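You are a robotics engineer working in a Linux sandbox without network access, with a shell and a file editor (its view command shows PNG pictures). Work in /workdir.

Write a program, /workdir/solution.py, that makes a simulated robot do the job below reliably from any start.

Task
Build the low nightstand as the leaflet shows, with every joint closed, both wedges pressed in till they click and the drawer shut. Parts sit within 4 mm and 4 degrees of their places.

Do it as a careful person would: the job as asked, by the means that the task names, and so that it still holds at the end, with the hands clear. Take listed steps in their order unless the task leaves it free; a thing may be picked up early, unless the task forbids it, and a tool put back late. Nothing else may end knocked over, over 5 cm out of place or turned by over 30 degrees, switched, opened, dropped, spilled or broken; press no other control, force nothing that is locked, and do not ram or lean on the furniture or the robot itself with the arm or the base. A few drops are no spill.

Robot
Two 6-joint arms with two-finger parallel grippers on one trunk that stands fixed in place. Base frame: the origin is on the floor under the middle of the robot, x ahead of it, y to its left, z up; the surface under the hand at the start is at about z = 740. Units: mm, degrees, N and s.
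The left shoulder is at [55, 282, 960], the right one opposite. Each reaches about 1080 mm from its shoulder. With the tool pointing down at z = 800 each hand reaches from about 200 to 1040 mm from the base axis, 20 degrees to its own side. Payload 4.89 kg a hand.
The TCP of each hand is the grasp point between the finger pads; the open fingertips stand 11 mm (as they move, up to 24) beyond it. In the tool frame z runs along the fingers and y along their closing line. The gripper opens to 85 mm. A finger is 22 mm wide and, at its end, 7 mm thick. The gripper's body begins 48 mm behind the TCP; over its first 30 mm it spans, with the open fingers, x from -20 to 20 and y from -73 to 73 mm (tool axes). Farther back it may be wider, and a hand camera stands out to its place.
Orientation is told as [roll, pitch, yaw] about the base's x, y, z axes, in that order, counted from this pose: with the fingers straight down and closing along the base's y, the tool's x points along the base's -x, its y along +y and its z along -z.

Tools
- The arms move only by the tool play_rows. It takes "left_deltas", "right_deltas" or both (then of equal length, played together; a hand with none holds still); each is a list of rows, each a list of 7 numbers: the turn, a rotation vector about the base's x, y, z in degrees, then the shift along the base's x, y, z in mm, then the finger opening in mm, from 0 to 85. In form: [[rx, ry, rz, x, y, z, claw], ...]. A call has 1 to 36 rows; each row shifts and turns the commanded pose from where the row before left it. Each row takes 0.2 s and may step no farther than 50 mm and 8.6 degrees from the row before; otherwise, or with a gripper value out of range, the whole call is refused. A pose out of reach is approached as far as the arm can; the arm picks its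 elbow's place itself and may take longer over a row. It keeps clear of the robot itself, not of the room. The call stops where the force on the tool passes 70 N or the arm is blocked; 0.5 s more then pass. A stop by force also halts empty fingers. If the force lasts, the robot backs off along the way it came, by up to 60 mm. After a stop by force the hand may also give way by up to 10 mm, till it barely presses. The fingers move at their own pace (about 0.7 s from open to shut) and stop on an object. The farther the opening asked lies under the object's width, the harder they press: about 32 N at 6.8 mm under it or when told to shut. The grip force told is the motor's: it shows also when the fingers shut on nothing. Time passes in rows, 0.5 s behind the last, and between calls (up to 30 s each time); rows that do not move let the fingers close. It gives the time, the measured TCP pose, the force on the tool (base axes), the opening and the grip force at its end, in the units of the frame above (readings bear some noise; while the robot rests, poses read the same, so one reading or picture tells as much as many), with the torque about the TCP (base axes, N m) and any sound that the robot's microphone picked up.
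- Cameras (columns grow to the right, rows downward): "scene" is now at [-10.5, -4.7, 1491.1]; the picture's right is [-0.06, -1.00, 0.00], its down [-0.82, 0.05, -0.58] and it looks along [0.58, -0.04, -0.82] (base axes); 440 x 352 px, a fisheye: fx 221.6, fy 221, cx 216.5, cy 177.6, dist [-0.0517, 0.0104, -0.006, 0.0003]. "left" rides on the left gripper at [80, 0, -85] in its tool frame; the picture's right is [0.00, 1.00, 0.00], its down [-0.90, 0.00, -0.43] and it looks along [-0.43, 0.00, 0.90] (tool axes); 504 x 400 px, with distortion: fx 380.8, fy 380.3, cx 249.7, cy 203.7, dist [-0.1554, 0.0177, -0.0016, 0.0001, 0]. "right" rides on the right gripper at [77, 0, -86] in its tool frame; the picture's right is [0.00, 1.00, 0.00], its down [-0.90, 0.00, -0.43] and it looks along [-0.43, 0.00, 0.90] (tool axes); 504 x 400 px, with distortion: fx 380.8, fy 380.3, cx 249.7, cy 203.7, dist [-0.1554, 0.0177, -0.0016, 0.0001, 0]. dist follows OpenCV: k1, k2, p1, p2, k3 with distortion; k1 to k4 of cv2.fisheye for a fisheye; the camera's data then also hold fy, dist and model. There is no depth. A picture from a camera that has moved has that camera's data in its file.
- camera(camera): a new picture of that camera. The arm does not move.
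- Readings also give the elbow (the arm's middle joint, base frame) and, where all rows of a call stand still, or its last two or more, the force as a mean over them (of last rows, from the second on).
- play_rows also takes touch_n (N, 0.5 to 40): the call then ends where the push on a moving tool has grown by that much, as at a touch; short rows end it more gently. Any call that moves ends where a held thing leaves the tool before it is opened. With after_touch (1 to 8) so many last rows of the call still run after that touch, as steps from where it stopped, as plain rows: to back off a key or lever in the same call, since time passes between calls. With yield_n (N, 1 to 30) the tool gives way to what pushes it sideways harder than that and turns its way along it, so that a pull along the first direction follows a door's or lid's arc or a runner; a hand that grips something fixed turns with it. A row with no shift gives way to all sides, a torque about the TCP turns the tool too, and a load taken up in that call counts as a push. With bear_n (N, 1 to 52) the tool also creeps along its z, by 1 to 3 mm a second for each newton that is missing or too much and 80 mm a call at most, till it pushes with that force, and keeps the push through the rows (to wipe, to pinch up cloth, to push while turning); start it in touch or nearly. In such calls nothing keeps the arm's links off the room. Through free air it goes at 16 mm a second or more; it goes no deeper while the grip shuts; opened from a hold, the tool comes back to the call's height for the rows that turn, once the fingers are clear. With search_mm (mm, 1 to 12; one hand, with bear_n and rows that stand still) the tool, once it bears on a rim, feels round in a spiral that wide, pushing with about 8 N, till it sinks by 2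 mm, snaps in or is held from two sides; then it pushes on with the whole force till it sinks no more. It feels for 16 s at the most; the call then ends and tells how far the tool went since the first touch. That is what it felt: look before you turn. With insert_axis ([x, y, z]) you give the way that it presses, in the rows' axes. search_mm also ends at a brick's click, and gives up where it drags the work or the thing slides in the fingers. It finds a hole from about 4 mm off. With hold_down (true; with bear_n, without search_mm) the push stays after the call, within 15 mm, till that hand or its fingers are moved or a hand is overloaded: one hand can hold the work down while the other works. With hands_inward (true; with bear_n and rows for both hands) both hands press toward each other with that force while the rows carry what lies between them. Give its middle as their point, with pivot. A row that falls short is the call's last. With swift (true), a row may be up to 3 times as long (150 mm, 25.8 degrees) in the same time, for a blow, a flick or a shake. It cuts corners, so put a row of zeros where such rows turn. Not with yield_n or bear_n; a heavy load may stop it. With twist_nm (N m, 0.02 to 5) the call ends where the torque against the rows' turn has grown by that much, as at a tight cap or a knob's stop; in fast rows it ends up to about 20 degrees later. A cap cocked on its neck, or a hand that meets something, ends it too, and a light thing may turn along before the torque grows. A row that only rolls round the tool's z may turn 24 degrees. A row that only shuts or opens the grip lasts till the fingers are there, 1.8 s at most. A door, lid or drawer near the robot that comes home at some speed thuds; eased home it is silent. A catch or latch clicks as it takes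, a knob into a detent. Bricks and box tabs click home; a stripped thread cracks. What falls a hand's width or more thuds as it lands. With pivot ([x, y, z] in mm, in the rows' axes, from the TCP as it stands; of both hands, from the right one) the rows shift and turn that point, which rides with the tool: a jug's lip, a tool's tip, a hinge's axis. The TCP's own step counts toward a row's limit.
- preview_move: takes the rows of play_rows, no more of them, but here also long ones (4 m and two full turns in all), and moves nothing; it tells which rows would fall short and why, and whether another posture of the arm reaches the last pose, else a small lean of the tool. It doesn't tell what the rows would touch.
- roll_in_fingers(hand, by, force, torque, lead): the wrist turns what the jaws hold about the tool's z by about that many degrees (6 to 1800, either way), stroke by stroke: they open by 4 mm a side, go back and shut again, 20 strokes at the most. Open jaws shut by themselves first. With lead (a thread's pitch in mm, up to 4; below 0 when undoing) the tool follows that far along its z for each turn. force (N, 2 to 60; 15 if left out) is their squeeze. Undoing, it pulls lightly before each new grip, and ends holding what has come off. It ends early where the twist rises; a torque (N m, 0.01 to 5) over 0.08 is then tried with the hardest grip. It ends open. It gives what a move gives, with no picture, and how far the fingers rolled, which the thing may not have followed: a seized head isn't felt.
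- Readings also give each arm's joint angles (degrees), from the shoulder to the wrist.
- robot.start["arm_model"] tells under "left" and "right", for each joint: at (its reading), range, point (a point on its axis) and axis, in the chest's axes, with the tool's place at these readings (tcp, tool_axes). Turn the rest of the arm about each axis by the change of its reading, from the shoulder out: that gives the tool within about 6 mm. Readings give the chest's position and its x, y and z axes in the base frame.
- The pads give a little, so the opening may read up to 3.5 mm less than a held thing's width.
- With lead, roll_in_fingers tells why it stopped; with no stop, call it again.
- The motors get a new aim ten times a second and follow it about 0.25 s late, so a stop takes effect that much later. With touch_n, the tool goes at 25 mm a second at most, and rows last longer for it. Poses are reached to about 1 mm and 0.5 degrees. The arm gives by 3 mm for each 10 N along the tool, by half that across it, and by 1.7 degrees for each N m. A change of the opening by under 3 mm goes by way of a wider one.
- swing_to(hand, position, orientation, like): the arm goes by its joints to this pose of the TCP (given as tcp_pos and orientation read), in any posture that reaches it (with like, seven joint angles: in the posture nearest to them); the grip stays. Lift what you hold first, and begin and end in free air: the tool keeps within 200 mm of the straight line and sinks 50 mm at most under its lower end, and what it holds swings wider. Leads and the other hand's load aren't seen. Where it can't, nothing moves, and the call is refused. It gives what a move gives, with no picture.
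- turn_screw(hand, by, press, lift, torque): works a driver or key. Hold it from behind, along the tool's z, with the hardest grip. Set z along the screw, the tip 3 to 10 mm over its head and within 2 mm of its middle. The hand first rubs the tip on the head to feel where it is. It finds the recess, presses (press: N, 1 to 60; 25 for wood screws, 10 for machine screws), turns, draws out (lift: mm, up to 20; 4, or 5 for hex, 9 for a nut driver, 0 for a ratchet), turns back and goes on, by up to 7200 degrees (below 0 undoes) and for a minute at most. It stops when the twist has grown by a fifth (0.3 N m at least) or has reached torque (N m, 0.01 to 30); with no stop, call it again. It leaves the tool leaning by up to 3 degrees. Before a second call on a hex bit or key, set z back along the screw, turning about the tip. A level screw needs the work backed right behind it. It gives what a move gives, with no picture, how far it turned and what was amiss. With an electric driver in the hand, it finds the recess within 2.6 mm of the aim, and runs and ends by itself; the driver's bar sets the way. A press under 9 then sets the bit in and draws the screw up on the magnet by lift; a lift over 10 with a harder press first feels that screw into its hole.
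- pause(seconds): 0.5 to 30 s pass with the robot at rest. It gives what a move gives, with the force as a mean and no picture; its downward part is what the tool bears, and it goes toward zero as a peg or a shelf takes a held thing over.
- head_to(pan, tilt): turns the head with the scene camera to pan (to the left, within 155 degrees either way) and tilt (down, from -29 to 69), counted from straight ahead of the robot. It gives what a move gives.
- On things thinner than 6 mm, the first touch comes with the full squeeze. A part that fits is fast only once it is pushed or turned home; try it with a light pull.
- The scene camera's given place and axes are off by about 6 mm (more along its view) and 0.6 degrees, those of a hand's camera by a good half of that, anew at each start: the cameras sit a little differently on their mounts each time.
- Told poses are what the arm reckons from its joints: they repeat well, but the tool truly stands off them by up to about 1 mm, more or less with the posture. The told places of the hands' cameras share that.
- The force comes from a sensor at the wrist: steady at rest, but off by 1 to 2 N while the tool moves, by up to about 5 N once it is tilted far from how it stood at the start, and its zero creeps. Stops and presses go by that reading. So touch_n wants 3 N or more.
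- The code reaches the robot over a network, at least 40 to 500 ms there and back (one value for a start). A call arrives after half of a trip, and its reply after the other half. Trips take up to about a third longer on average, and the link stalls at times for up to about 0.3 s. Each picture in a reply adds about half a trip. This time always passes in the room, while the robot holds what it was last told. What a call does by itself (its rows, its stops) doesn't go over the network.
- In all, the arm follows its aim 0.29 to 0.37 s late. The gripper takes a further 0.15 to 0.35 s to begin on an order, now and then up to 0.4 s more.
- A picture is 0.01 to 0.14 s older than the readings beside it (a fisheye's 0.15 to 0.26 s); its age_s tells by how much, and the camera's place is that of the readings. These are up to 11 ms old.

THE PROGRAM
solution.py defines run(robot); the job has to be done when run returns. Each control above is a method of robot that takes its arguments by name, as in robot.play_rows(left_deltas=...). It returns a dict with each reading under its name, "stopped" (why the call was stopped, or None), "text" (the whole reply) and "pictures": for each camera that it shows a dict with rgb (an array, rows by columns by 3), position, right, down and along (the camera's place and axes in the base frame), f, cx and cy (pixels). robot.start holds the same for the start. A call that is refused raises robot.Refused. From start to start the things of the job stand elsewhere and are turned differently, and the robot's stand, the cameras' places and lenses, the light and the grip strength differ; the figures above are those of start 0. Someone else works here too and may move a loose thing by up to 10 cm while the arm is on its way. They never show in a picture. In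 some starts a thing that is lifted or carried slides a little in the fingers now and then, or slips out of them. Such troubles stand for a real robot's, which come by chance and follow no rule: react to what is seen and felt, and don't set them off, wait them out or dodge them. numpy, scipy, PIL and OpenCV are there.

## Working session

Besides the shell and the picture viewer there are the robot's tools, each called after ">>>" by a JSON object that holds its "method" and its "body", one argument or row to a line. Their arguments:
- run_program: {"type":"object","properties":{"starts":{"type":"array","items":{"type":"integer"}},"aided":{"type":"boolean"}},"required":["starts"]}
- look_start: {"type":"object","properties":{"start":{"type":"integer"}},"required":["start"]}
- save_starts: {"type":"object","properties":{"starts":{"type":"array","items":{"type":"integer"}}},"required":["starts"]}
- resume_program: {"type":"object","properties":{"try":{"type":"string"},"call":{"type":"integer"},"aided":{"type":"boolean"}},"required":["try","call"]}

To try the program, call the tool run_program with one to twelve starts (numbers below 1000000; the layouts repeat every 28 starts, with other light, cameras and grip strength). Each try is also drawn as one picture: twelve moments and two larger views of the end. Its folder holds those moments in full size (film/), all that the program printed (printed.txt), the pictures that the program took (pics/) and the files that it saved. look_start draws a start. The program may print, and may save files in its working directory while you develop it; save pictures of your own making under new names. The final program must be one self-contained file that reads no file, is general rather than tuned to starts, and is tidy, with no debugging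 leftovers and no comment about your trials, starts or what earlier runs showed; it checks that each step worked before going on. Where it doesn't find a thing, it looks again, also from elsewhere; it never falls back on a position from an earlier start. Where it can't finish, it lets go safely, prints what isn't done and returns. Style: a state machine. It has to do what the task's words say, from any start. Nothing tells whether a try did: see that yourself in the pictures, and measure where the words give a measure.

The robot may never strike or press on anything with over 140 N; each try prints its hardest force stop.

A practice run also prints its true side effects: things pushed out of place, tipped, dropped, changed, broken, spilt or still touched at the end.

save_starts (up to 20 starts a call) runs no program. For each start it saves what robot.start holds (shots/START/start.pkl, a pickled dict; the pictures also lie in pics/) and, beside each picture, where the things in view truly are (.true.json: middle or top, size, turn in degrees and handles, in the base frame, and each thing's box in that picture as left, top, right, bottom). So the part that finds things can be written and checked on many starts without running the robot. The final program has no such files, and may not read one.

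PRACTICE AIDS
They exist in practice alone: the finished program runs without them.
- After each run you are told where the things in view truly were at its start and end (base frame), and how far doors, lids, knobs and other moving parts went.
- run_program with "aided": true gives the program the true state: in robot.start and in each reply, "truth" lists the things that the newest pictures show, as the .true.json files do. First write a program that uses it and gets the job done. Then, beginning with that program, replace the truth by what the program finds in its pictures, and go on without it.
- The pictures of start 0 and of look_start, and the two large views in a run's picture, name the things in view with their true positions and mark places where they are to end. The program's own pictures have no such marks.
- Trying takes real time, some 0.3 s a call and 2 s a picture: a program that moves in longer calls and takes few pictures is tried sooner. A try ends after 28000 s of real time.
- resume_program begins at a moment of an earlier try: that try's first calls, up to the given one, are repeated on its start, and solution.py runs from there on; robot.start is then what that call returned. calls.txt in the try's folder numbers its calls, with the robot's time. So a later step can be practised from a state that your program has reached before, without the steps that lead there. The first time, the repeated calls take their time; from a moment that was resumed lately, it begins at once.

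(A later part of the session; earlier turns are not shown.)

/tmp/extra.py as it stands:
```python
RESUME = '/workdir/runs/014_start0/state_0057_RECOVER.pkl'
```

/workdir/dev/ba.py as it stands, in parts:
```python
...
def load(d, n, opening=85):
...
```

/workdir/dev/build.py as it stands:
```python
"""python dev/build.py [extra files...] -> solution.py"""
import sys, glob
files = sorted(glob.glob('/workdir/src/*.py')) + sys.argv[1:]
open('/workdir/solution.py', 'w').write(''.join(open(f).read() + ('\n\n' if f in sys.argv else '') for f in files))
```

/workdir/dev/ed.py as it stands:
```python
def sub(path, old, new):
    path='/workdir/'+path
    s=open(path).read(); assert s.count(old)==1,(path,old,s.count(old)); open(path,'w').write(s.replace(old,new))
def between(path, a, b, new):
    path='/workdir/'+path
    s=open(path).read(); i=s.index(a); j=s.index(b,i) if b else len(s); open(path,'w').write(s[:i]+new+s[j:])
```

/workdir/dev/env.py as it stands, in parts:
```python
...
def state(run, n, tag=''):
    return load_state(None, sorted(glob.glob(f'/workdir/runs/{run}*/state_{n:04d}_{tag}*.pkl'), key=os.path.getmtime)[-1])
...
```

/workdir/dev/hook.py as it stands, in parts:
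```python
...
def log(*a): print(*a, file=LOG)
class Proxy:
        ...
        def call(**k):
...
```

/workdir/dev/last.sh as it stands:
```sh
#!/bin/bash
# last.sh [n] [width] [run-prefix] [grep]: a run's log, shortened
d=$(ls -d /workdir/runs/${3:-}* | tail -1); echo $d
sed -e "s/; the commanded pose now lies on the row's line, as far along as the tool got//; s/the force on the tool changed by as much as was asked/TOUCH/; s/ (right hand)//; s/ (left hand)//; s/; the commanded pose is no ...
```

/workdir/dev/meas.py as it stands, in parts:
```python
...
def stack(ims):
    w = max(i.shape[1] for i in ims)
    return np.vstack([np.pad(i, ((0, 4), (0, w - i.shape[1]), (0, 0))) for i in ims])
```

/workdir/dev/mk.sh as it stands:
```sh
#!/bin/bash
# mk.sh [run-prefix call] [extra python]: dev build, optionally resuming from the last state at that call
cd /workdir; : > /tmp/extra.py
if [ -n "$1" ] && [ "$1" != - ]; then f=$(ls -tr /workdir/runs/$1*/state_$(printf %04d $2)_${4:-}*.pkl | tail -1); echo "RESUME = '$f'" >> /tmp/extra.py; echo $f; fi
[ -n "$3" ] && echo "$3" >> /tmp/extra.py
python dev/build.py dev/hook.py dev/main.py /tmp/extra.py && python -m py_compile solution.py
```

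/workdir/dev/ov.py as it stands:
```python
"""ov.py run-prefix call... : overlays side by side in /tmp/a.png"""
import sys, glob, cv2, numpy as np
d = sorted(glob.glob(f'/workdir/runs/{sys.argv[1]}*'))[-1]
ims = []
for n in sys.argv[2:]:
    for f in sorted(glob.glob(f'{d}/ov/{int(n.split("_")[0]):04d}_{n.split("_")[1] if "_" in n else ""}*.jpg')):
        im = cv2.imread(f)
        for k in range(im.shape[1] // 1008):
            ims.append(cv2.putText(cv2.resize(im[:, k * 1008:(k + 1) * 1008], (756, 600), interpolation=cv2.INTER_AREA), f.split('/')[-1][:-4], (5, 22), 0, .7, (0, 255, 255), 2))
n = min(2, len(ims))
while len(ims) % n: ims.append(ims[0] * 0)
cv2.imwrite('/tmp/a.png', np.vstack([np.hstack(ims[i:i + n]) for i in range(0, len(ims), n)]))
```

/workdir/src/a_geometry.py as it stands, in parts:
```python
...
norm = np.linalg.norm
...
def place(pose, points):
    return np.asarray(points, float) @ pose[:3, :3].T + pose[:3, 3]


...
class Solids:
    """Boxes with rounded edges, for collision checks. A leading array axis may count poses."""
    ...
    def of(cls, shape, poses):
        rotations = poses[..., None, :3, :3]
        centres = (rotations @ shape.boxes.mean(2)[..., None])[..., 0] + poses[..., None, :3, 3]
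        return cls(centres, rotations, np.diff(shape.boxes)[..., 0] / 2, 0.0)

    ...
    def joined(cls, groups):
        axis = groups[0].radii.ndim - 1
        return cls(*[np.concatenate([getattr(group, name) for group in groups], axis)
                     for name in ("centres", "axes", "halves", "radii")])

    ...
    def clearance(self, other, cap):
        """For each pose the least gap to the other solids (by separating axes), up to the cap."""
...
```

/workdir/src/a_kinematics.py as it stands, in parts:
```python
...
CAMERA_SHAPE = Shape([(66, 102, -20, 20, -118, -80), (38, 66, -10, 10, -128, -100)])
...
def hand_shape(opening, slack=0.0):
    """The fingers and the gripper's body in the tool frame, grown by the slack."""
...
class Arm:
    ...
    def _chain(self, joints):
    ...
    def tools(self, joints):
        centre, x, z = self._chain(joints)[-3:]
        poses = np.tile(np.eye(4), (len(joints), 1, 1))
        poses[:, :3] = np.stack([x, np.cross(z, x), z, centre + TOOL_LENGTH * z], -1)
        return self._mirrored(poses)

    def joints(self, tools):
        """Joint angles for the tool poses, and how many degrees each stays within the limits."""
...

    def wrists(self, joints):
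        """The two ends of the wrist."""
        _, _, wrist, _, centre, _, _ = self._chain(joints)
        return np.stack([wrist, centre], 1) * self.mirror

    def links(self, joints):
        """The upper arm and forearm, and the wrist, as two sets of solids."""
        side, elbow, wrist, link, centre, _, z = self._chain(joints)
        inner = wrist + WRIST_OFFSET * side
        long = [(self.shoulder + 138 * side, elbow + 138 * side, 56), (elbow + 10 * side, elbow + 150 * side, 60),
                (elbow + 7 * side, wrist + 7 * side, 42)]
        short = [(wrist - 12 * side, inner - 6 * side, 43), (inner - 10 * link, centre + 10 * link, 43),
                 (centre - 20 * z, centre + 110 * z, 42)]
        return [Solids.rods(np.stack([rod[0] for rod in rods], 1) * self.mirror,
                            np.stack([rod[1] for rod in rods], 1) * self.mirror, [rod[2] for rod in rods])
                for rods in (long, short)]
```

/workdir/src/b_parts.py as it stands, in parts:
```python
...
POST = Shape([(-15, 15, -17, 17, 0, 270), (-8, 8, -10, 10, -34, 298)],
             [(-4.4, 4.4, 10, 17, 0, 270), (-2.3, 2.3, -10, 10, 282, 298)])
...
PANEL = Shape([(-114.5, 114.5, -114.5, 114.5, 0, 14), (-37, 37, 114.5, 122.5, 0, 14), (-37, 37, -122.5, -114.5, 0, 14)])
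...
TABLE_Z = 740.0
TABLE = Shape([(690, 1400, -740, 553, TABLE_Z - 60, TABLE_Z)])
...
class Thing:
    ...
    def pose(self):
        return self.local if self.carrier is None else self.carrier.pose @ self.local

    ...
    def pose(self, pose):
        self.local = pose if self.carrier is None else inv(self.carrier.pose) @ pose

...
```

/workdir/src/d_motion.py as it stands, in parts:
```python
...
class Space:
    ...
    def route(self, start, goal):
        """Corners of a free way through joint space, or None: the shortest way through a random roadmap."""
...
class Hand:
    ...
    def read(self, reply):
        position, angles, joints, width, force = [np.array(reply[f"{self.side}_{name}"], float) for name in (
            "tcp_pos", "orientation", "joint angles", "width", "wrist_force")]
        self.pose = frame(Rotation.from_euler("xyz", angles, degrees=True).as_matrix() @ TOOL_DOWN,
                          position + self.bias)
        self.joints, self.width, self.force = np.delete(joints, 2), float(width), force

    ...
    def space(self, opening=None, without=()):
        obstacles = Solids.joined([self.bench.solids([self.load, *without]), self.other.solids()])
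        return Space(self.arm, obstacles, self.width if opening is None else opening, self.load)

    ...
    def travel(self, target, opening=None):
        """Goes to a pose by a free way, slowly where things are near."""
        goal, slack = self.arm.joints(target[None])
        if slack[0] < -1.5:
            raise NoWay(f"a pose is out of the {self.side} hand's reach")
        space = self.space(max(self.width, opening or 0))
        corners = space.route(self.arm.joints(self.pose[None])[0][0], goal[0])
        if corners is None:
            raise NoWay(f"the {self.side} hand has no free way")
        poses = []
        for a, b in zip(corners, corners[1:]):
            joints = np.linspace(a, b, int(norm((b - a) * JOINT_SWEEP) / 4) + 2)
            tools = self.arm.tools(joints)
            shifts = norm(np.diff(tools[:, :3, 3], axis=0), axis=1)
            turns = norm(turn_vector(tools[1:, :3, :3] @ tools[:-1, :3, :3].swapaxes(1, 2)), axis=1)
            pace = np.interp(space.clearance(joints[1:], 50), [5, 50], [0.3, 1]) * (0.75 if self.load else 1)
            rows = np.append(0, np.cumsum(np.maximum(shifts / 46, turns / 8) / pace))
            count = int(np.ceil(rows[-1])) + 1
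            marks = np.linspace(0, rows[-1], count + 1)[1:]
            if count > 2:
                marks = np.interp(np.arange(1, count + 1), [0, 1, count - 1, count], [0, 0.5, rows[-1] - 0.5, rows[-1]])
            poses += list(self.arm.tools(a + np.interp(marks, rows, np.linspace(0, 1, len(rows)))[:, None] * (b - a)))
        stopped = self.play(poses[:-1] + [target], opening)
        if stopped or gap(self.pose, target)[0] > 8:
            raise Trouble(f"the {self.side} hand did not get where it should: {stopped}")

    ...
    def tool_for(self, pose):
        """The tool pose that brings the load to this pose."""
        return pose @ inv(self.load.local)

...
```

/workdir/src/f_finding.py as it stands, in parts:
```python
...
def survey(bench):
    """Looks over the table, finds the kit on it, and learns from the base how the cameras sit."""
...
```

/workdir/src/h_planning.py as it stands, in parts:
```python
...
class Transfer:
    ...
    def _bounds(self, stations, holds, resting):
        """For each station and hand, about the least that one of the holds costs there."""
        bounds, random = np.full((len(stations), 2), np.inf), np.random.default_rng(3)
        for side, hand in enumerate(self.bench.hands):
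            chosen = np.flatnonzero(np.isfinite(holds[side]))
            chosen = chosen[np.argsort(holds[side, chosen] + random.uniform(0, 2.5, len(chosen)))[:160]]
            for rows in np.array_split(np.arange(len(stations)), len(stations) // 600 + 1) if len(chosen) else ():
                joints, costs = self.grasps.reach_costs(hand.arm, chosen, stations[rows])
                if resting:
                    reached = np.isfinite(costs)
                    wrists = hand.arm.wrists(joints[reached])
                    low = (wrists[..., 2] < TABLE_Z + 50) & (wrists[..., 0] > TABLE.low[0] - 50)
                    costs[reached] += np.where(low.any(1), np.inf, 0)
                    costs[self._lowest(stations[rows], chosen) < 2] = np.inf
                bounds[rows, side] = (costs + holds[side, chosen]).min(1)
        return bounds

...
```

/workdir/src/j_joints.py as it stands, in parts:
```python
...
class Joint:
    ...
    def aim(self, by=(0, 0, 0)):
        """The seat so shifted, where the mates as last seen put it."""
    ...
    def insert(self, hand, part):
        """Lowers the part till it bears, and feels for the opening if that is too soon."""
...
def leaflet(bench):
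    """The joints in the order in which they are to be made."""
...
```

```bash
cd /workdir; dev/last.sh 70 230 016 '^(##|!!|   |Trace|  File|[A-Z])|stopped'
```

```text
/workdir/runs/016_start0
## 57 RECOVER left post
## 57 FIND left post
   FOUND post [ 952. -398.  755.] mine-true [-1.0 -1.2 0.0] tilt 90 2.5s
## 63 CHOOSE left post
## 63 PLAN left post
   STEP PICK_UP hand 1 w 34.0 cover 0.53 [-18.   0. 152.] [ 0.87  0.   -0.5 ] station [ 831. -112.  842.] 2114 3.5s
## 63 PICK_UP left post
   FIT post 1 n=314 share=0.95 moved [ 1.1  0.1  0.   0.  -0.   0. ] mine-true [0.2 -1.0 0.0] tilt 90
   FIT post 1 n=105 share=0.97 moved [-0.1 -0.6 -0.1 -0.   0.1 -0. ] mine-true [0.3 -0.3 0.1] tilt 90
## 69 PLAN left post
   STEP HAND_OVER hand 1 w 34.0 cover 0.51 [-18.  -1. 152.] [ 0.87  0.   -0.5 ] station [ 831. -112.  842.] 2114 2.0s
## 69 HAND_OVER left post
   FIT post 1 n=103 share=0.94 moved [ 0.1 -0.   0.1 -0.   0.1 -0. ] mine-true [-2.3 1.2 -0.3] tilt 0
   FIT post 1 n=134 share=0.94 moved [-1.5  2.  -2.8 -0.3 -0.8 -0.1] mine-true [0.2 -2.7 -0.1] tilt 0
   FIT post 1 n=85 share=0.96 moved [ 0.   0.1 -0.   0.1  0.6 -0.2] mine-true [0.4 -2.2 0.0] tilt 1
## 80 PLAN left post
   STEP JOIN hand 0 w 34.0 cover 0.51 [ 18.   0. 110.] [-0.87 -0.   -0.49] station None None 0.0s
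## 80 JOIN left post
81 t=207.2  Lx26 d=[203.0 121.9 -16.1] c=0 -> [1014.5 -39.5 957.0] [12.0 -55.2 -28.8] F[1.8 3.7 -1.1] M[-0.3 -0.01 -0.53] w=0.0 g=22.3 ['the left forearm leant on something up to 34 N' 'hardest press of base trunk or arm so far: 3
!! TROUBLE the post slipped out of the left hand
## 81 RECOVER left post
```

```bash
cd /workdir; dev/last.sh 18 600 016; cat runs/016_start0/printed.txt | tail
```

```text
/workdir/runs/016_start0
   FIT post 1 n=103 share=0.94 moved [ 0.1 -0.   0.1 -0.   0.1 -0. ] mine-true [-2.3 1.2 -0.3] tilt 0
72 t=186.9  Lx15 d=[331.9 -430.8 -159.2] c=60 -> [831.3 -49.6 971.0] [0.2 -59.5 -91.3] F[-1.8 4.1 -1.9] M[-0.56 -0.22 0.21] w=60.5 g=0.1 
73 t=186.9 cam 'left'} 
   FIT post 1 n=134 share=0.94 moved [-1.5  2.  -2.8 -0.3 -0.8 -0.1] mine-true [0.2 -2.7 -0.1] tilt 0
74 t=188.3  Lx1 d=[2.3 -3.8 -0.7] c=60 -> [833.8 -53.4 970.3] [0.4 -60.7 -92.0] F[-1.4 3.8 -2.2] M[-0.56 -0.2 0.18] w=60.5 g=0.0 
75 t=191.1 {'touch_n': 12} Lx7 d=[-0.7 -43.4 -24.4] c=60 -> [833.6 -96.6 952.3] [1.9 -60.6 -92.8] F[-1.5 3.8 -2.8] M[-0.63 -0.19 0.15] w=60.5 g=0.0 ['the left forearm leant on something up to 26 N']
76 t=193.4  Lx1 d=[0.0 0.0 0.0] c=0 -> [832.9 -96.5 952.3] [1.7 -60.7 -92.7] F[-3.8 4.0 -2.1] M[-0.56 -0.11 0.09] w=33.9 g=32.0 ['the left forearm leant on something up to 27 N']
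77 t=195.8  Rx1 d=[0.0 0.0 0.0] c=60 -> [832.3 -129.7 992.7] [-0.1 60.2 -91.3] F[-1.7 0.3 -2.0] M[0.24 -0.24 -0.13] w=60.8 g=0.1 ['the left forearm leant on something up to 27 N']
78 t=197.6  Rx5 d=[-0.9 -43.4 24.8] c=60 -> [831.6 -173.6 1017.9] [-0.1 60.2 -91.3] F[-0.8 0.1 -2.2] M[0.27 -0.18 -0.01] w=60.8 g=0.1 ['the left forearm leant on something up to 27 N']
79 t=201.7  Rx16 d=[-350.3 -426.3 111.5] c=60 -> [480.9 -599.9 1128.8] [-0.1 -0.4 -0.1] F[0.1 0.7 0.4] M[-0.1 0.02 0.0] w=60.8 g=0.1 ['the left forearm leant on something up to 28 N']
80 t=201.7 cam 'left'} 
   FIT post 1 n=85 share=0.96 moved [ 0.   0.1 -0.   0.1  0.6 -0.2] mine-true [0.4 -2.2 0.0] tilt 1
## 80 PLAN left post
   STEP JOIN hand 0 w 34.0 cover 0.51 [ 18.   0. 110.] [-0.87 -0.   -0.49] station None None 0.0s
## 80 JOIN left post
81 t=207.2  Lx26 d=[203.0 121.9 -16.1] c=0 -> [1014.5 -39.5 957.0] [12.0 -55.2 -28.8] F[1.8 3.7 -1.1] M[-0.3 -0.01 -0.53] w=0.0 g=22.3 ['the left forearm leant on something up to 34 N' 'hardest press of base trunk or arm so far: 33 N' 'stopped in row 21: the held thing left the tool']
!! TROUBLE the post slipped out of the left hand
## 81 RECOVER left post
JOIN: the post slipped out of the left hand
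calls 81 t 207.2 made 1
```

View /workdir/runs/016_start0/film.png

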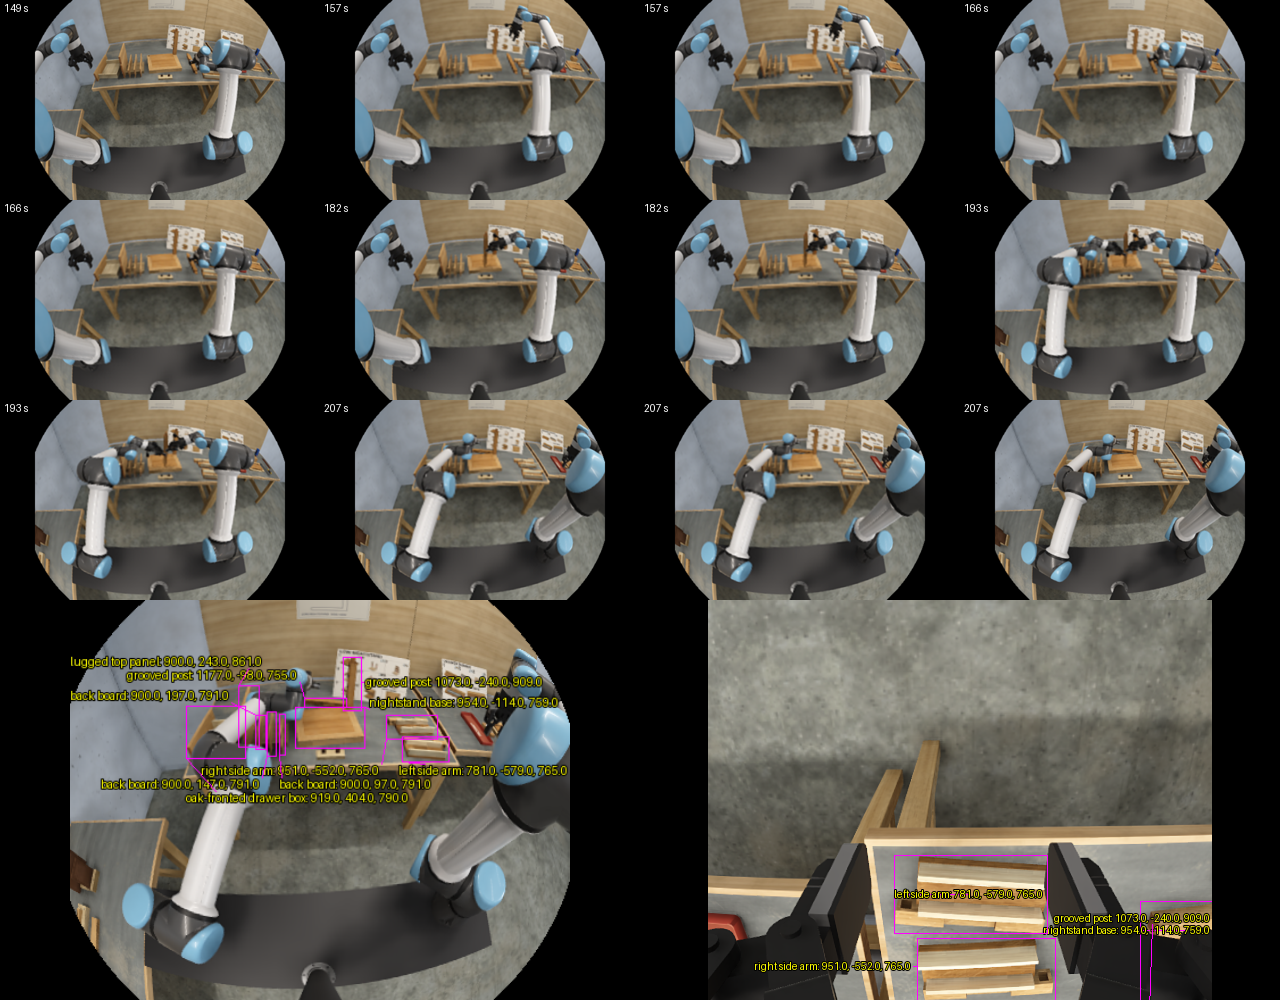

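```bash
cd /workdir; cat > /tmp/t2.py <<'E'
exec(open('/workdir/dev/env.py').read())
B=state('016',80); b=B.bench; h=b.left
T={t.name:t for t in b.things}
print(h.joints, h.arm.joints(h.pose[None]))
L=Solids.joined(h.arm.links(h.joints[None]))
for i in range(6):
    s=Solids(L.centres[:,i:i+1],L.axes[:,i:i+1],L.halves[:,i:i+1],L.radii[:,i:i+1])
    print(i,(L.centres[0,i]-L.axes[0,i,:,2]*L.halves[0,i,2]).round(),(L.centres[0,i]+L.axes[0,i,:,2]*L.halves[0,i,2]).round(),[(t.name,round(s.clearance(Solids.of(t.shape,t.pose),60)[0])) for t in b.things if s.clearance(Solids.of(t.shape,t.pose),60)[0]<60])
print(place(T['top panel'].pose,PANEL.corners).min(0),place(T['top panel'].pose,PANEL.corners).max(0))
j=leaflet(b)[1]
sp=h.space(); tgt=h.tool_for(j.aim(j.way[-1])); c=sp.route(h.arm.joints(h.pose[None])[0][0],h.arm.joints(tgt[None])[0][0]); print(c)
for a,d in zip(c,c[1:]):
    q=np.linspace(a,d,10); P=h.arm.tools(q)
    print(P[:,:3,3].round().T, sp.clearance(q,60).round(), Solids.of(POST,P@h.load.local).clearance(sp.obstacles,60).round())
start,_=pickle.load(open('/workdir/runs/007_start0/survey.pkl','rb')); print(start['arm_model']['left'])
E
python /tmp/t2.py; ls runs/016_start0/film; tail -5 runs/016_start0/calls.txt | cut -c1-400
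```

```text
[ 12.2  58.9  52.4 131.1  31.4 -68.2] (array([[ 12.36,  58.95,  52.38, 131.38,  31.52, -67.95]]), array([15.52]))
0 [ 31. 285. 960.] [ 387.  208. 1180.] []
1 [ 414.  333. 1180.] [ 384.  196. 1180.] []
2 [ 414.  336. 1180.] [ 771.  259. 1037.] [('top panel', 20)]
3 [ 775.  278. 1037.] [ 746.  141. 1037.] [('top panel', 19)]
4 [ 735.  137. 1034.] [ 846.  113. 1074.] []
5 [ 837.  132. 1081.] [ 836.   19. 1017.] []
[777.45 238.55 746.07] [1022.46  252.65  975.08]
[[ 12.36  58.95  52.38 131.38  31.52 -67.95]
 [ 19.92  68.76  28.44 149.97  76.55 -26.47]
 [ 19.33  80.64  18.18 157.43 110.21  11.65]]
[[ 834.  848.  864.  880.  896.  912.  927.  942.  955.  967.]
 [ -98. -102. -106. -109. -111. -112. -113. -113. -112. -111.]
 [ 952.  948.  946.  947.  950.  956.  964.  974.  987. 1002.]] [19. 22. 22. 22. 25. 31. 40. 51. 60. 60.] [30. 24. 22. 22. 25. 31. 40. 51. 60. 60.]
[[ 967.  979.  990. 1000. 1009. 1017. 1023. 1029. 1034. 1037.]
 [-111.  -97.  -84.  -69.  -54.  -39.  -24.   -8.    8.   24.]
 [1002.  993.  984.  975.  968.  960.  954.  947.  941.  936.]] [60. 60. 55. 49. 44. 37. 30. 24. 19. 14.] [60. 60. 60. 52. 44. 37. 30. 24. 19. 14.]
{'at': [1.9, -2.06, 0.0, 99.61, 97.54, 89.96, 1.93], 'range': [[-170.0, 170.0], [-95.0, 112.0], [0.0, 0.0], [2.0, 164.0], [-66.0, 273.0], [-170.0, 170.0], [-175.0, 175.0]], 'point': [[60.0, 420.0, 0.0], [55.4, 282.1, 0.0], [55.4, 282.1, 0.0], [44.5, 413.5, 424.7], [432.9, 400.7, 373.2], [428.7, 273.7, 373.2], [528.6, 270.4, 273.1]], 'axis': [[0.0, 0.0, -1.0], [0.0331, 0.9995, 0.0], [0.0, 0.0, 0.0], [0.0331, 0.9995, 0.0], [-0.0331, -0.9995, 0.0], [0.9995, -0.0331, -0.0003], [0.0003, 0.0007, 1.0]], 'slides': [False, False, False, False, False, False, False], 'tcp': [528.6, 270.3, 131.1], 'tool_axes': [[-1.0, -0.0006, 0.0003], [-0.0006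, 1.0, -0.0007], [-0.0003, -0.0007, -1.0]]}
00_149s.png
01_157s.png
02_157s.png
03_166s.png
04_166s.png
05_182s.png
06_182s.png
07_193s.png
08_193s.png
09_207s.png
10_207s.png
11_207s.png
77 195.8 s play_rows
78 197.6 s play_rows
79 201.7 s play_rows
80 201.8 s camera
81 207.2 s play_rows
```

```bash
cd /workdir; grep -l leant runs/*/log.txt runs/*/printed.txt; cat > /tmp/x.py <<'E'
def until(b): return True
def after(B):
    b = B.bench; h = b.right
    def gaps():
        q = h.arm.joints(h.pose[None])[0]; L = Solids.joined(h.arm.links(q) + [Solids.of(hand_shape(round(h.width)), h.pose[None]), Solids.of(CAMERA_SHAPE, h.pose[None])])
        t = Solids.of(TABLE, np.eye(4))
        g = [Solids(L.centres[:,i:i+1],L.axes[:,i:i+1],L.halves[:,i:i+1],L.radii[:,i:i+1]).clearance(t, 200)[0] for i in range(L.radii.shape[1])]
        return q[0].round(), np.round(g[2:6]), round(min(g[6:-2])), round(min(g[-2:]))
    def probe(name, tool):
        try: h.travel(tool)
        except Trouble as e: log('PROBE', name, e); return
        for _ in range(40):
            r = b.call('play_rows', right_deltas=[[0,0,0,0,0,-2.,h.opening]]*2)
            if 'leant' in r['text'] or r['stopped'] or norm(h.force) > 12: break
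        log('PROBE', name, gaps(), h.force, [l for l in r['text'].split('\n') if 'leant' in l])
        b.call('play_rows', right_deltas=[[0,0,0,0,0,10.,h.opening]]*4)
    def at(wrist, pitch, bend, roll):
        """tool pose with wrist-1 at the point"""
        def res(q):
            full = np.array([[q[0], q[1], q[2], q[1] + q[2] - pitch, bend, roll]])
            return h.arm.wrists(full)[0, 0] - wrist
        q = least_squares(res, [0, 50, 70]).x
        return h.arm.tools(np.array([[q[0], q[1], q[2], q[1] + q[2] - pitch, bend, roll]]))[0]
    probe('hang', at((720, -420, 825), -90, 90, 0))
    probe('hang side', at((720, -420, 825), -60, 40, 0))
    probe('wrist2', at((615, -420, 815), 0, 20, 0))
    probe('wrist2 down', at((640, -420, 900), 75, 18, 0))
E
dev/mk.sh 014 26 "$(cat /tmp/x.py)" CHOOSE
```

```text
runs/016_start0/log.txt
/workdir/runs/014_start0/state_0026_CHOOSE.pkl
```

>>> {"method": "resume_program", "body": {
  "try": "014_start0",
  "call": 26
}}

```text
start 0: the program ran to its end; ended at 82 s after 19 calls; force stops 1, the hardest at 85 N; side effects: none; picture: runs/017_start0/film.png
truly, at the start (base frame, mm): nightstand base middle [954.0, -114.0, 759.0], turned -86.0 degrees; grooved post middle [923.0, -309.0, 755.0], turned -90.0 degrees; left side arm middle [781.0, -579.0, 765.0], turned 148.0 degrees; grooved post middle [899.0, -381.0, 755.0], turned -89.0 degrees; right side arm middle [951.0, -552.0, 765.0], turned 29.0 degrees; back board middle [900.0, 97.0, 791.0], turned 0.0 degrees; back board middle [900.0, 147.0, 791.0], turned 0.0 degrees; back board middle [900.0, 197.0, 791.0], turned 0.0 degrees; lugged top panel middle [900.0, 247.0, 861.0], turned 0.0 degrees; oak-fronted drawer box middle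 [919.0, 404.0, 790.0], turned 173.0 degrees; walnut wedge middle [753.0, -80.0, 765.0], turned -90.0 degrees; walnut wedge middle [753.0, -140.0, 765.0], turned -90.0 degrees
truly, at the end (base frame, mm): nightstand base middle [900.0, -106.0, 759.0], turned -88.0 degrees; grooved post middle [923.0, -309.0, 755.0], turned -90.0 degrees; grooved post middle [902.0, -382.0, 755.0], turned -89.0 degrees; right side arm middle [951.0, -552.0, 765.0], turned 29.0 degrees; back board middle [900.0, 97.0, 791.0], turned 0.0 degrees; back board middle [900.0, 147.0, 791.0], turned 0.0 degrees; back board middle [900.0, 197.0, 791.0], turned 0.0 degrees; lugged top panel middle [900.0, 247.0, 861.0], turned 0.0 degrees; oak-fronted drawer box middle [919.0, 404.0, 790.0], turned 173.0 degrees; walnut wedge middle [753.0, -80.0, 765.0], turned -90.0 degrees
calls 45 t 82.0 made 0
```

```bash
cd /workdir; dev/last.sh 70 330 017 'PROBE|leant|stopped'
```

```text
/workdir/runs/017_start0
27 t=46.4  Rx20 d=[482.5 313.5 -205.1] c=85 -> [962.8 -285.0 927.5] [-157.7 -89.6 157.6] F[-3.1 2.0 0.3] M[0.11 0.02 -0.26] w=85.1 g=0.0 ['the right forearm leant on something up to 20 N']
28 t=47.6  Rx2 d=[0.0 0.0 -4.0] c=85 -> [963.3 -284.9 927.3] [-164.0 -89.4 164.0] F[-2.7 2.9 1.2] M[0.11 0.15 -0.38] w=85.1 g=0.0 ['the right forearm leant on something up to 36 N' 'hardest press of base trunk or arm so far: 32 N']
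PROBE hang (array([  0.  69.  69. 228.  90.  -0.]) array([ 44.  43.  33. 143.]) 149 85) [-2.7  2.9  1.2] ['the right forearm leant on something up to 36 N']
29 t=49.2  Rx4 d=[0.0 0.0 40.0] c=85 -> [963.8 -286.1 959.3] [-105.1 -89.9 105.0] F[-4.2 2.7 0.7] M[0.11 0.06 -0.36] w=85.1 g=0.1 ['the right forearm leant on something up to 37 N' 'hardest press of base trunk or arm so far: 33 N']
30 t=53.9  Rx18 d=[-57.8 185.5 -126.2] c=85 -> [905.9 -100.9 833.8] [49.5 -60.0 0.7] F[-2.0 1.1 -1.4] M[0.14 -0.31 -0.23] w=85.1 g=0.1 ['the right forearm leant on something up to 5 N' 'hardest press of base trunk or arm so far: 33 N']
31 t=55.1  Rx2 d=[0.0 0.0 -4.0] c=85 -> [906.1 -100.7 833.5] [49.4 -60.3 0.7] F[-2.0 0.8 -1.6] M[0.19 -0.31 -0.21] w=85.1 g=0.1 ['the right forearm leant on something up to 24 N' 'hardest press of base trunk or arm so far: 33 N']
PROBE hang side (array([ -0.  69.  69. 197.  40.  -1.]) array([44. 43. 34. 95.]) 58 24) [-2.   0.8 -1.6] ['the right forearm leant on something up to 24 N']
32 t=56.7  Rx4 d=[0.0 0.0 40.0] c=85 -> [906.2 -100.5 869.2] [49.5 -60.0 0.7] F[-2.7 0.3 -1.8] M[0.24 -0.38 -0.26] w=85.1 g=0.2 ['the right forearm leant on something up to 23 N' 'hardest press of base trunk or arm so far: 33 N']
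33 t=61.7  Rx32 d=[-189.9 41.9 -137.7] c=85 -> [778.6 -64.3 821.6] [57.5 -21.7 5.1] F[-4.5 1.6 3.9] M[0.02 -0.18 -0.27] w=85.1 g=0.1 ['hardest press of base trunk or arm so far: 33 N' 'stops so far: 1 the hardest at 85 N' 'stopped in row 20: the force on the tool passed its limit at 85 N (the readings are from after the stop)']
PROBE wrist2 the right hand did not get where it should: stopped in row 20: the force on the tool passed its limit at 85 N (the readings are from after the stop)
44 t=80.4  Rx2 d=[0.0 0.0 -4.0] c=85 -> [597.1 -57.2 745.9] [69.0 75.6 -4.7] F[-1.6 -0.5 -2.3] M[0.33 -0.08 -0.11] w=85.1 g=0.0 ['the right wrist leant on something up to 25 N' 'hardest press of base trunk or arm so far: 33 N' 'stops so far: 1 the hardest at 85 N']
PROBE wrist2 down (array([-0. 57. 90. 75. 17.  4.]) array([ 95.  94. -14.  -6.]) 10 83) [-1.6 -0.5 -2.3] ['the right wrist leant on something up to 25 N']
45 t=82.0  Rx4 d=[0.0 0.0 40.0] c=85 -> [597.0 -57.4 784.2] [68.8 75.7 -4.9] F[-1.1 -0.4 -4.0] M[0.56 0.01 -0.06] w=85.1 g=0.1 ['the right wrist leant on something up to 25 N' 'hardest press of base trunk or arm so far: 33 N' 'stops so far: 1 the hardest at 85 N']
```

```bash
cd /workdir; cat > /tmp/e.py <<'E'
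import sys; sys.path.insert(0,'/workdir/dev')
from ed import *
between('src/a_kinematics.py', '    def wrists(', '    def links(', '''    def wrists(self, joints):
        """The two ends of the wrist: the tip of the forearm, and the root of the hand."""
        _, elbow, wrist, _, centre, _, _ = self._chain(joints)
        return np.stack([wrist + 0.1 * (wrist - elbow), centre], 1) * self.mirror

''')
sub('src/a_kinematics.py', "(elbow + 7 * side, wrist + 7 * side, 42)]", "(elbow + 4 * side, wrist + 0.1 * (wrist - elbow) + 4 * side, 60)]")
sub('src/a_kinematics.py', "(inner - 10 * link, centre + 10 * link, 43)", "(inner - 10 * link, centre + 2 * link, 43)")
sub('src/h_planning.py', "low = (wrists[..., 2] < TABLE_Z + 50) &", "low = (wrists[..., 2] < TABLE_Z + np.array([63, 46])) &")
sub('src/d_motion.py', '''        corners = space.route(self.arm.joints(self.pose[None])[0][0], goal[0])
''', '''        corners = space.route(self.arm.joints(self.pose[None])[0][0], goal[0]) if space.clearance(goal)[0] > -2 else None
''')
E
python /tmp/e.py; dev/mk.sh 016 63 "" CHOOSE
```

```text
/workdir/runs/016_start0/state_0063_CHOOSE.pkl
```

>>> {"method": "resume_program", "body": {
  "try": "016_start0",
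  "call": 63,
  "aided": true
}}

```text
start 0: the program ran to its end; ended at 266 s after 28 calls; force stops 0; side effects: low post is still touched; picture: runs/018_start0/film.png
truly, at the start (base frame, mm): nightstand base middle [954.0, -114.0, 759.0], turned -86.0 degrees; grooved post middle [923.0, -309.0, 755.0], turned -90.0 degrees; left side arm middle [781.0, -579.0, 765.0], turned 148.0 degrees; grooved post middle [899.0, -381.0, 755.0], turned -89.0 degrees; right side arm middle [951.0, -552.0, 765.0], turned 29.0 degrees; back board middle [900.0, 97.0, 791.0], turned 0.0 degrees; back board middle [900.0, 147.0, 791.0], turned 0.0 degrees; back board middle [900.0, 197.0, 791.0], turned 0.0 degrees; lugged top panel middle [900.0, 247.0, 861.0], turned 0.0 degrees; oak-fronted drawer box middle [919.0, 404.0, 790.0], turned 173.0 degrees; walnut wedge middle [753.0, -80.0, 765.0], turned -90.0 degrees; walnut wedge middle [753.0, -140.0, 765.0], turned -90.0 degrees
truly, at the end (base frame, mm): nightstand base middle [954.0, -114.0, 759.0], turned -86.0 degrees; grooved post middle [1073.0, -239.0, 909.0], turned 94.0 degrees; grooved post middle [1045.0, 27.0, 935.0], turned -86.0 degrees; back board middle [900.0, 97.0, 791.0], turned 0.0 degrees; back board middle [900.0, 147.0, 791.0], turned 0.0 degrees; back board middle [900.0, 197.0, 791.0], turned 0.0 degrees; lugged top panel middle [900.0, 247.0, 861.0], turned 0.0 degrees; oak-fronted drawer box middle [919.0, 404.0, 790.0], turned 173.0 degrees; leaflet middle [1291.0, -405.0, 873.0], turned -106.0 degrees
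JOIN: the left post does not go home
calls 91 t 265.7 made 1
```

```bash
cd /workdir; dev/last.sh 70 230 018 '^(##|!!|   |Trace|  File|[A-Z])|stopped|leant'
```

```text
/workdir/runs/018_start0
## 63 CHOOSE left post
## 63 PLAN left post
   STEP PICK_UP hand 1 w 34.0 cover 0.53 [-18.   0. 152.] [ 0.87  0.   -0.5 ] station [839. -21. 883.] 2114 2.5s
## 63 PICK_UP left post
   FIT post 1 n=315 share=0.95 moved [1.3 0.5 0.  0.  0.  0. ] mine-true [0.4 -0.7 0.0] tilt 90
   FIT post 1 n=100 share=0.97 moved [-0.1 -0.7 -0.  -0.1  0.  -0.1] mine-true [-0.4 -0.2 0.0] tilt 90
## 69 PLAN left post
   STEP HAND_OVER hand 1 w 34.0 cover 0.54 [-17.  -1. 152.] [ 0.86  0.   -0.5 ] station [839. -21. 883.] 2114 1.6s
## 69 HAND_OVER left post
   FIT post 1 n=99 share=0.97 moved [ 0.1 -0.   0.1 -0.   0.1 -0. ] mine-true [-2.0 1.5 -0.3] tilt 0
   FIT post 1 n=134 share=0.93 moved [-4.6  2.9 -1.9 -0.3 -0.8 -0.1] mine-true [0.4 -3.2 -3.4] tilt 0
   FIT post 1 n=86 share=0.98 moved [ 0.5  0.1 -0.8 -0.   0.3  0. ] mine-true [0.8 -2.5 -2.9] tilt 0
## 80 PLAN left post
   STEP JOIN hand 0 w 34.0 cover 0.58 [ 16.   0. 104.] [-0.87  0.   -0.5 ] station None None 0.0s
## 80 JOIN left post
   FIT post 1 n=86 share=0.97 moved [ 0.2  0.1 -0.4 -0.  -0.1  0. ] mine-true [0.5 -1.2 -3.1] tilt 0
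   FIT post 2 n=243 share=0.86 moved [-3.6  0.3 -2.6  0.3  0.4  0.2] mine-true [0.2 -0.9 1.6] tilt 0
   FIT base 2 n=269 share=0.98 moved [ 0.1  2.4  0.  -0.   0.  -0.1] mine-true [0.4 1.6 -0.0] tilt 0
88 t=220.5 {'touch_n': 4} Lx11 d=[0.0 0.0 -42.0] c=0 -> [1040.3 27.6 913.0] [0.1 -61.0 4.3] F[3.4 3.7 -0.7] M[-0.19 -0.01 -0.45] w=33.9 g=32.0 ["stopped in row 4: TOUCH"]
91 t=265.7 {'bear_n': 15 'search_mm': 3 'insert_axis': [0 0 -1]} Lx3 d=[0.0 0.0 0.0] c=0 -> [1032.3 25.1 900.2] [-0.8 -62.0 4.4] F[1.5 4.2 0.3] M[-0.14 0.11 -0.45] w=33.9 g=31.7 ['the left tool went since the first touch: [-2.4 -0
!! TROUBLE the left post does not go home
## 91 RECOVER left post
```

```bash
cd /workdir; dev/last.sh 16 520 018; python dev/ov.py 018 84 && echo ok
```

```text
/workdir/runs/018_start0
81 t=209.6  Lx31 d=[196.0 33.8 -54.1] c=0 -> [1038.5 25.4 930.1] [-0.7 -60.5 4.2] F[2.3 3.4 -1.4] M[-0.17 0.01 -0.39] w=33.9 g=32.1 
82 t=209.6 cam 'left'} 
   FIT post 1 n=86 share=0.97 moved [ 0.2  0.1 -0.4 -0.  -0.1  0. ] mine-true [0.5 -1.2 -3.1] tilt 0
83 t=214.8  Rx19 d=[470.5 480.2 -267.2] c=60 -> [951.4 -119.3 862.5] [-0.1 -52.3 54.3] F[-2.0 -0.3 -0.6] M[0.14 -0.33 -0.11] w=60.5 g=0.0 
84 t=214.8 cam 'right'} 
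   FIT post 2 n=243 share=0.86 moved [-3.6  0.3 -2.6  0.3  0.4  0.2] mine-true [0.2 -0.9 1.6] tilt 0
   FIT base 2 n=269 share=0.98 moved [ 0.1  2.4  0.  -0.   0.  -0.1] mine-true [0.4 1.6 -0.0] tilt 0
85 t=217.0  Lx3 d=[1.7 1.4 -14.7] c=0 -> [1040.1 27.6 915.8] [0.4 -60.4 4.1] F[2.7 3.4 -1.4] M[-0.16 0.06 -0.4] w=33.9 g=31.6 
86 t=218.0  Lx1 d=[0.1 -0.5 -0.1] c=0 -> [1040.2 26.6 915.4] [-0.8 -60.9 5.1] F[2.9 3.9 -1.3] M[-0.22 0.06 -0.45] w=33.9 g=31.9 
87 t=219.0  Lx1 d=[0.0 0.5 0.3] c=0 -> [1040.4 27.6 915.9] [0.1 -60.9 4.3] F[2.8 3.7 -1.3] M[-0.17 0.04 -0.44] w=33.9 g=31.7 
88 t=220.5 {'touch_n': 4} Lx11 d=[0.0 0.0 -42.0] c=0 -> [1040.3 27.6 913.0] [0.1 -61.0 4.3] F[3.4 3.7 -0.7] M[-0.19 -0.01 -0.45] w=33.9 g=32.0 ["stopped in row 4: TOUCH"]
89 t=237.9 {'bear_n': 15 'search_mm': 3 'insert_axis': [0 0 -1]} Lx3 d=[0.0 0.0 0.0] c=0 -> [1037.7 26.6 911.5] [-0.2 -61.8 4.9] F[4.9 4.1 6.7] M[-0.07 -0.43 -0.49] w=33.9 g=31.8 ['the left tool went since the first touch: [-2.2 -0.9 -1.3]']
90 t=254.9 {'bear_n': 15 'search_mm': 3 'insert_axis': [0 0 -1]} Lx3 d=[0.0 0.0 0.0] c=0 -> [1035.0 25.9 910.0] [0.4 -61.6 3.4] F[4.8 4.1 5.0] M[0.0 -0.36 -0.41] w=33.9 g=31.6 ['the left tool went since the first touch: [-3.0 -0.9 -1.4]']
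91 t=265.7 {'bear_n': 15 'search_mm': 3 'insert_axis': [0 0 -1]} Lx3 d=[0.0 0.0 0.0] c=0 -> [1032.3 25.1 900.2] [-0.8 -62.0 4.4] F[1.5 4.2 0.3] M[-0.14 0.11 -0.45] w=33.9 g=31.7 ['the left tool went since the first touch: [-2.4 -0.7 -9.9]' 'stopped in row 3: it sank and bears again or is held from two sides']
!! TROUBLE the left post does not go home
## 91 RECOVER left post
ok
```

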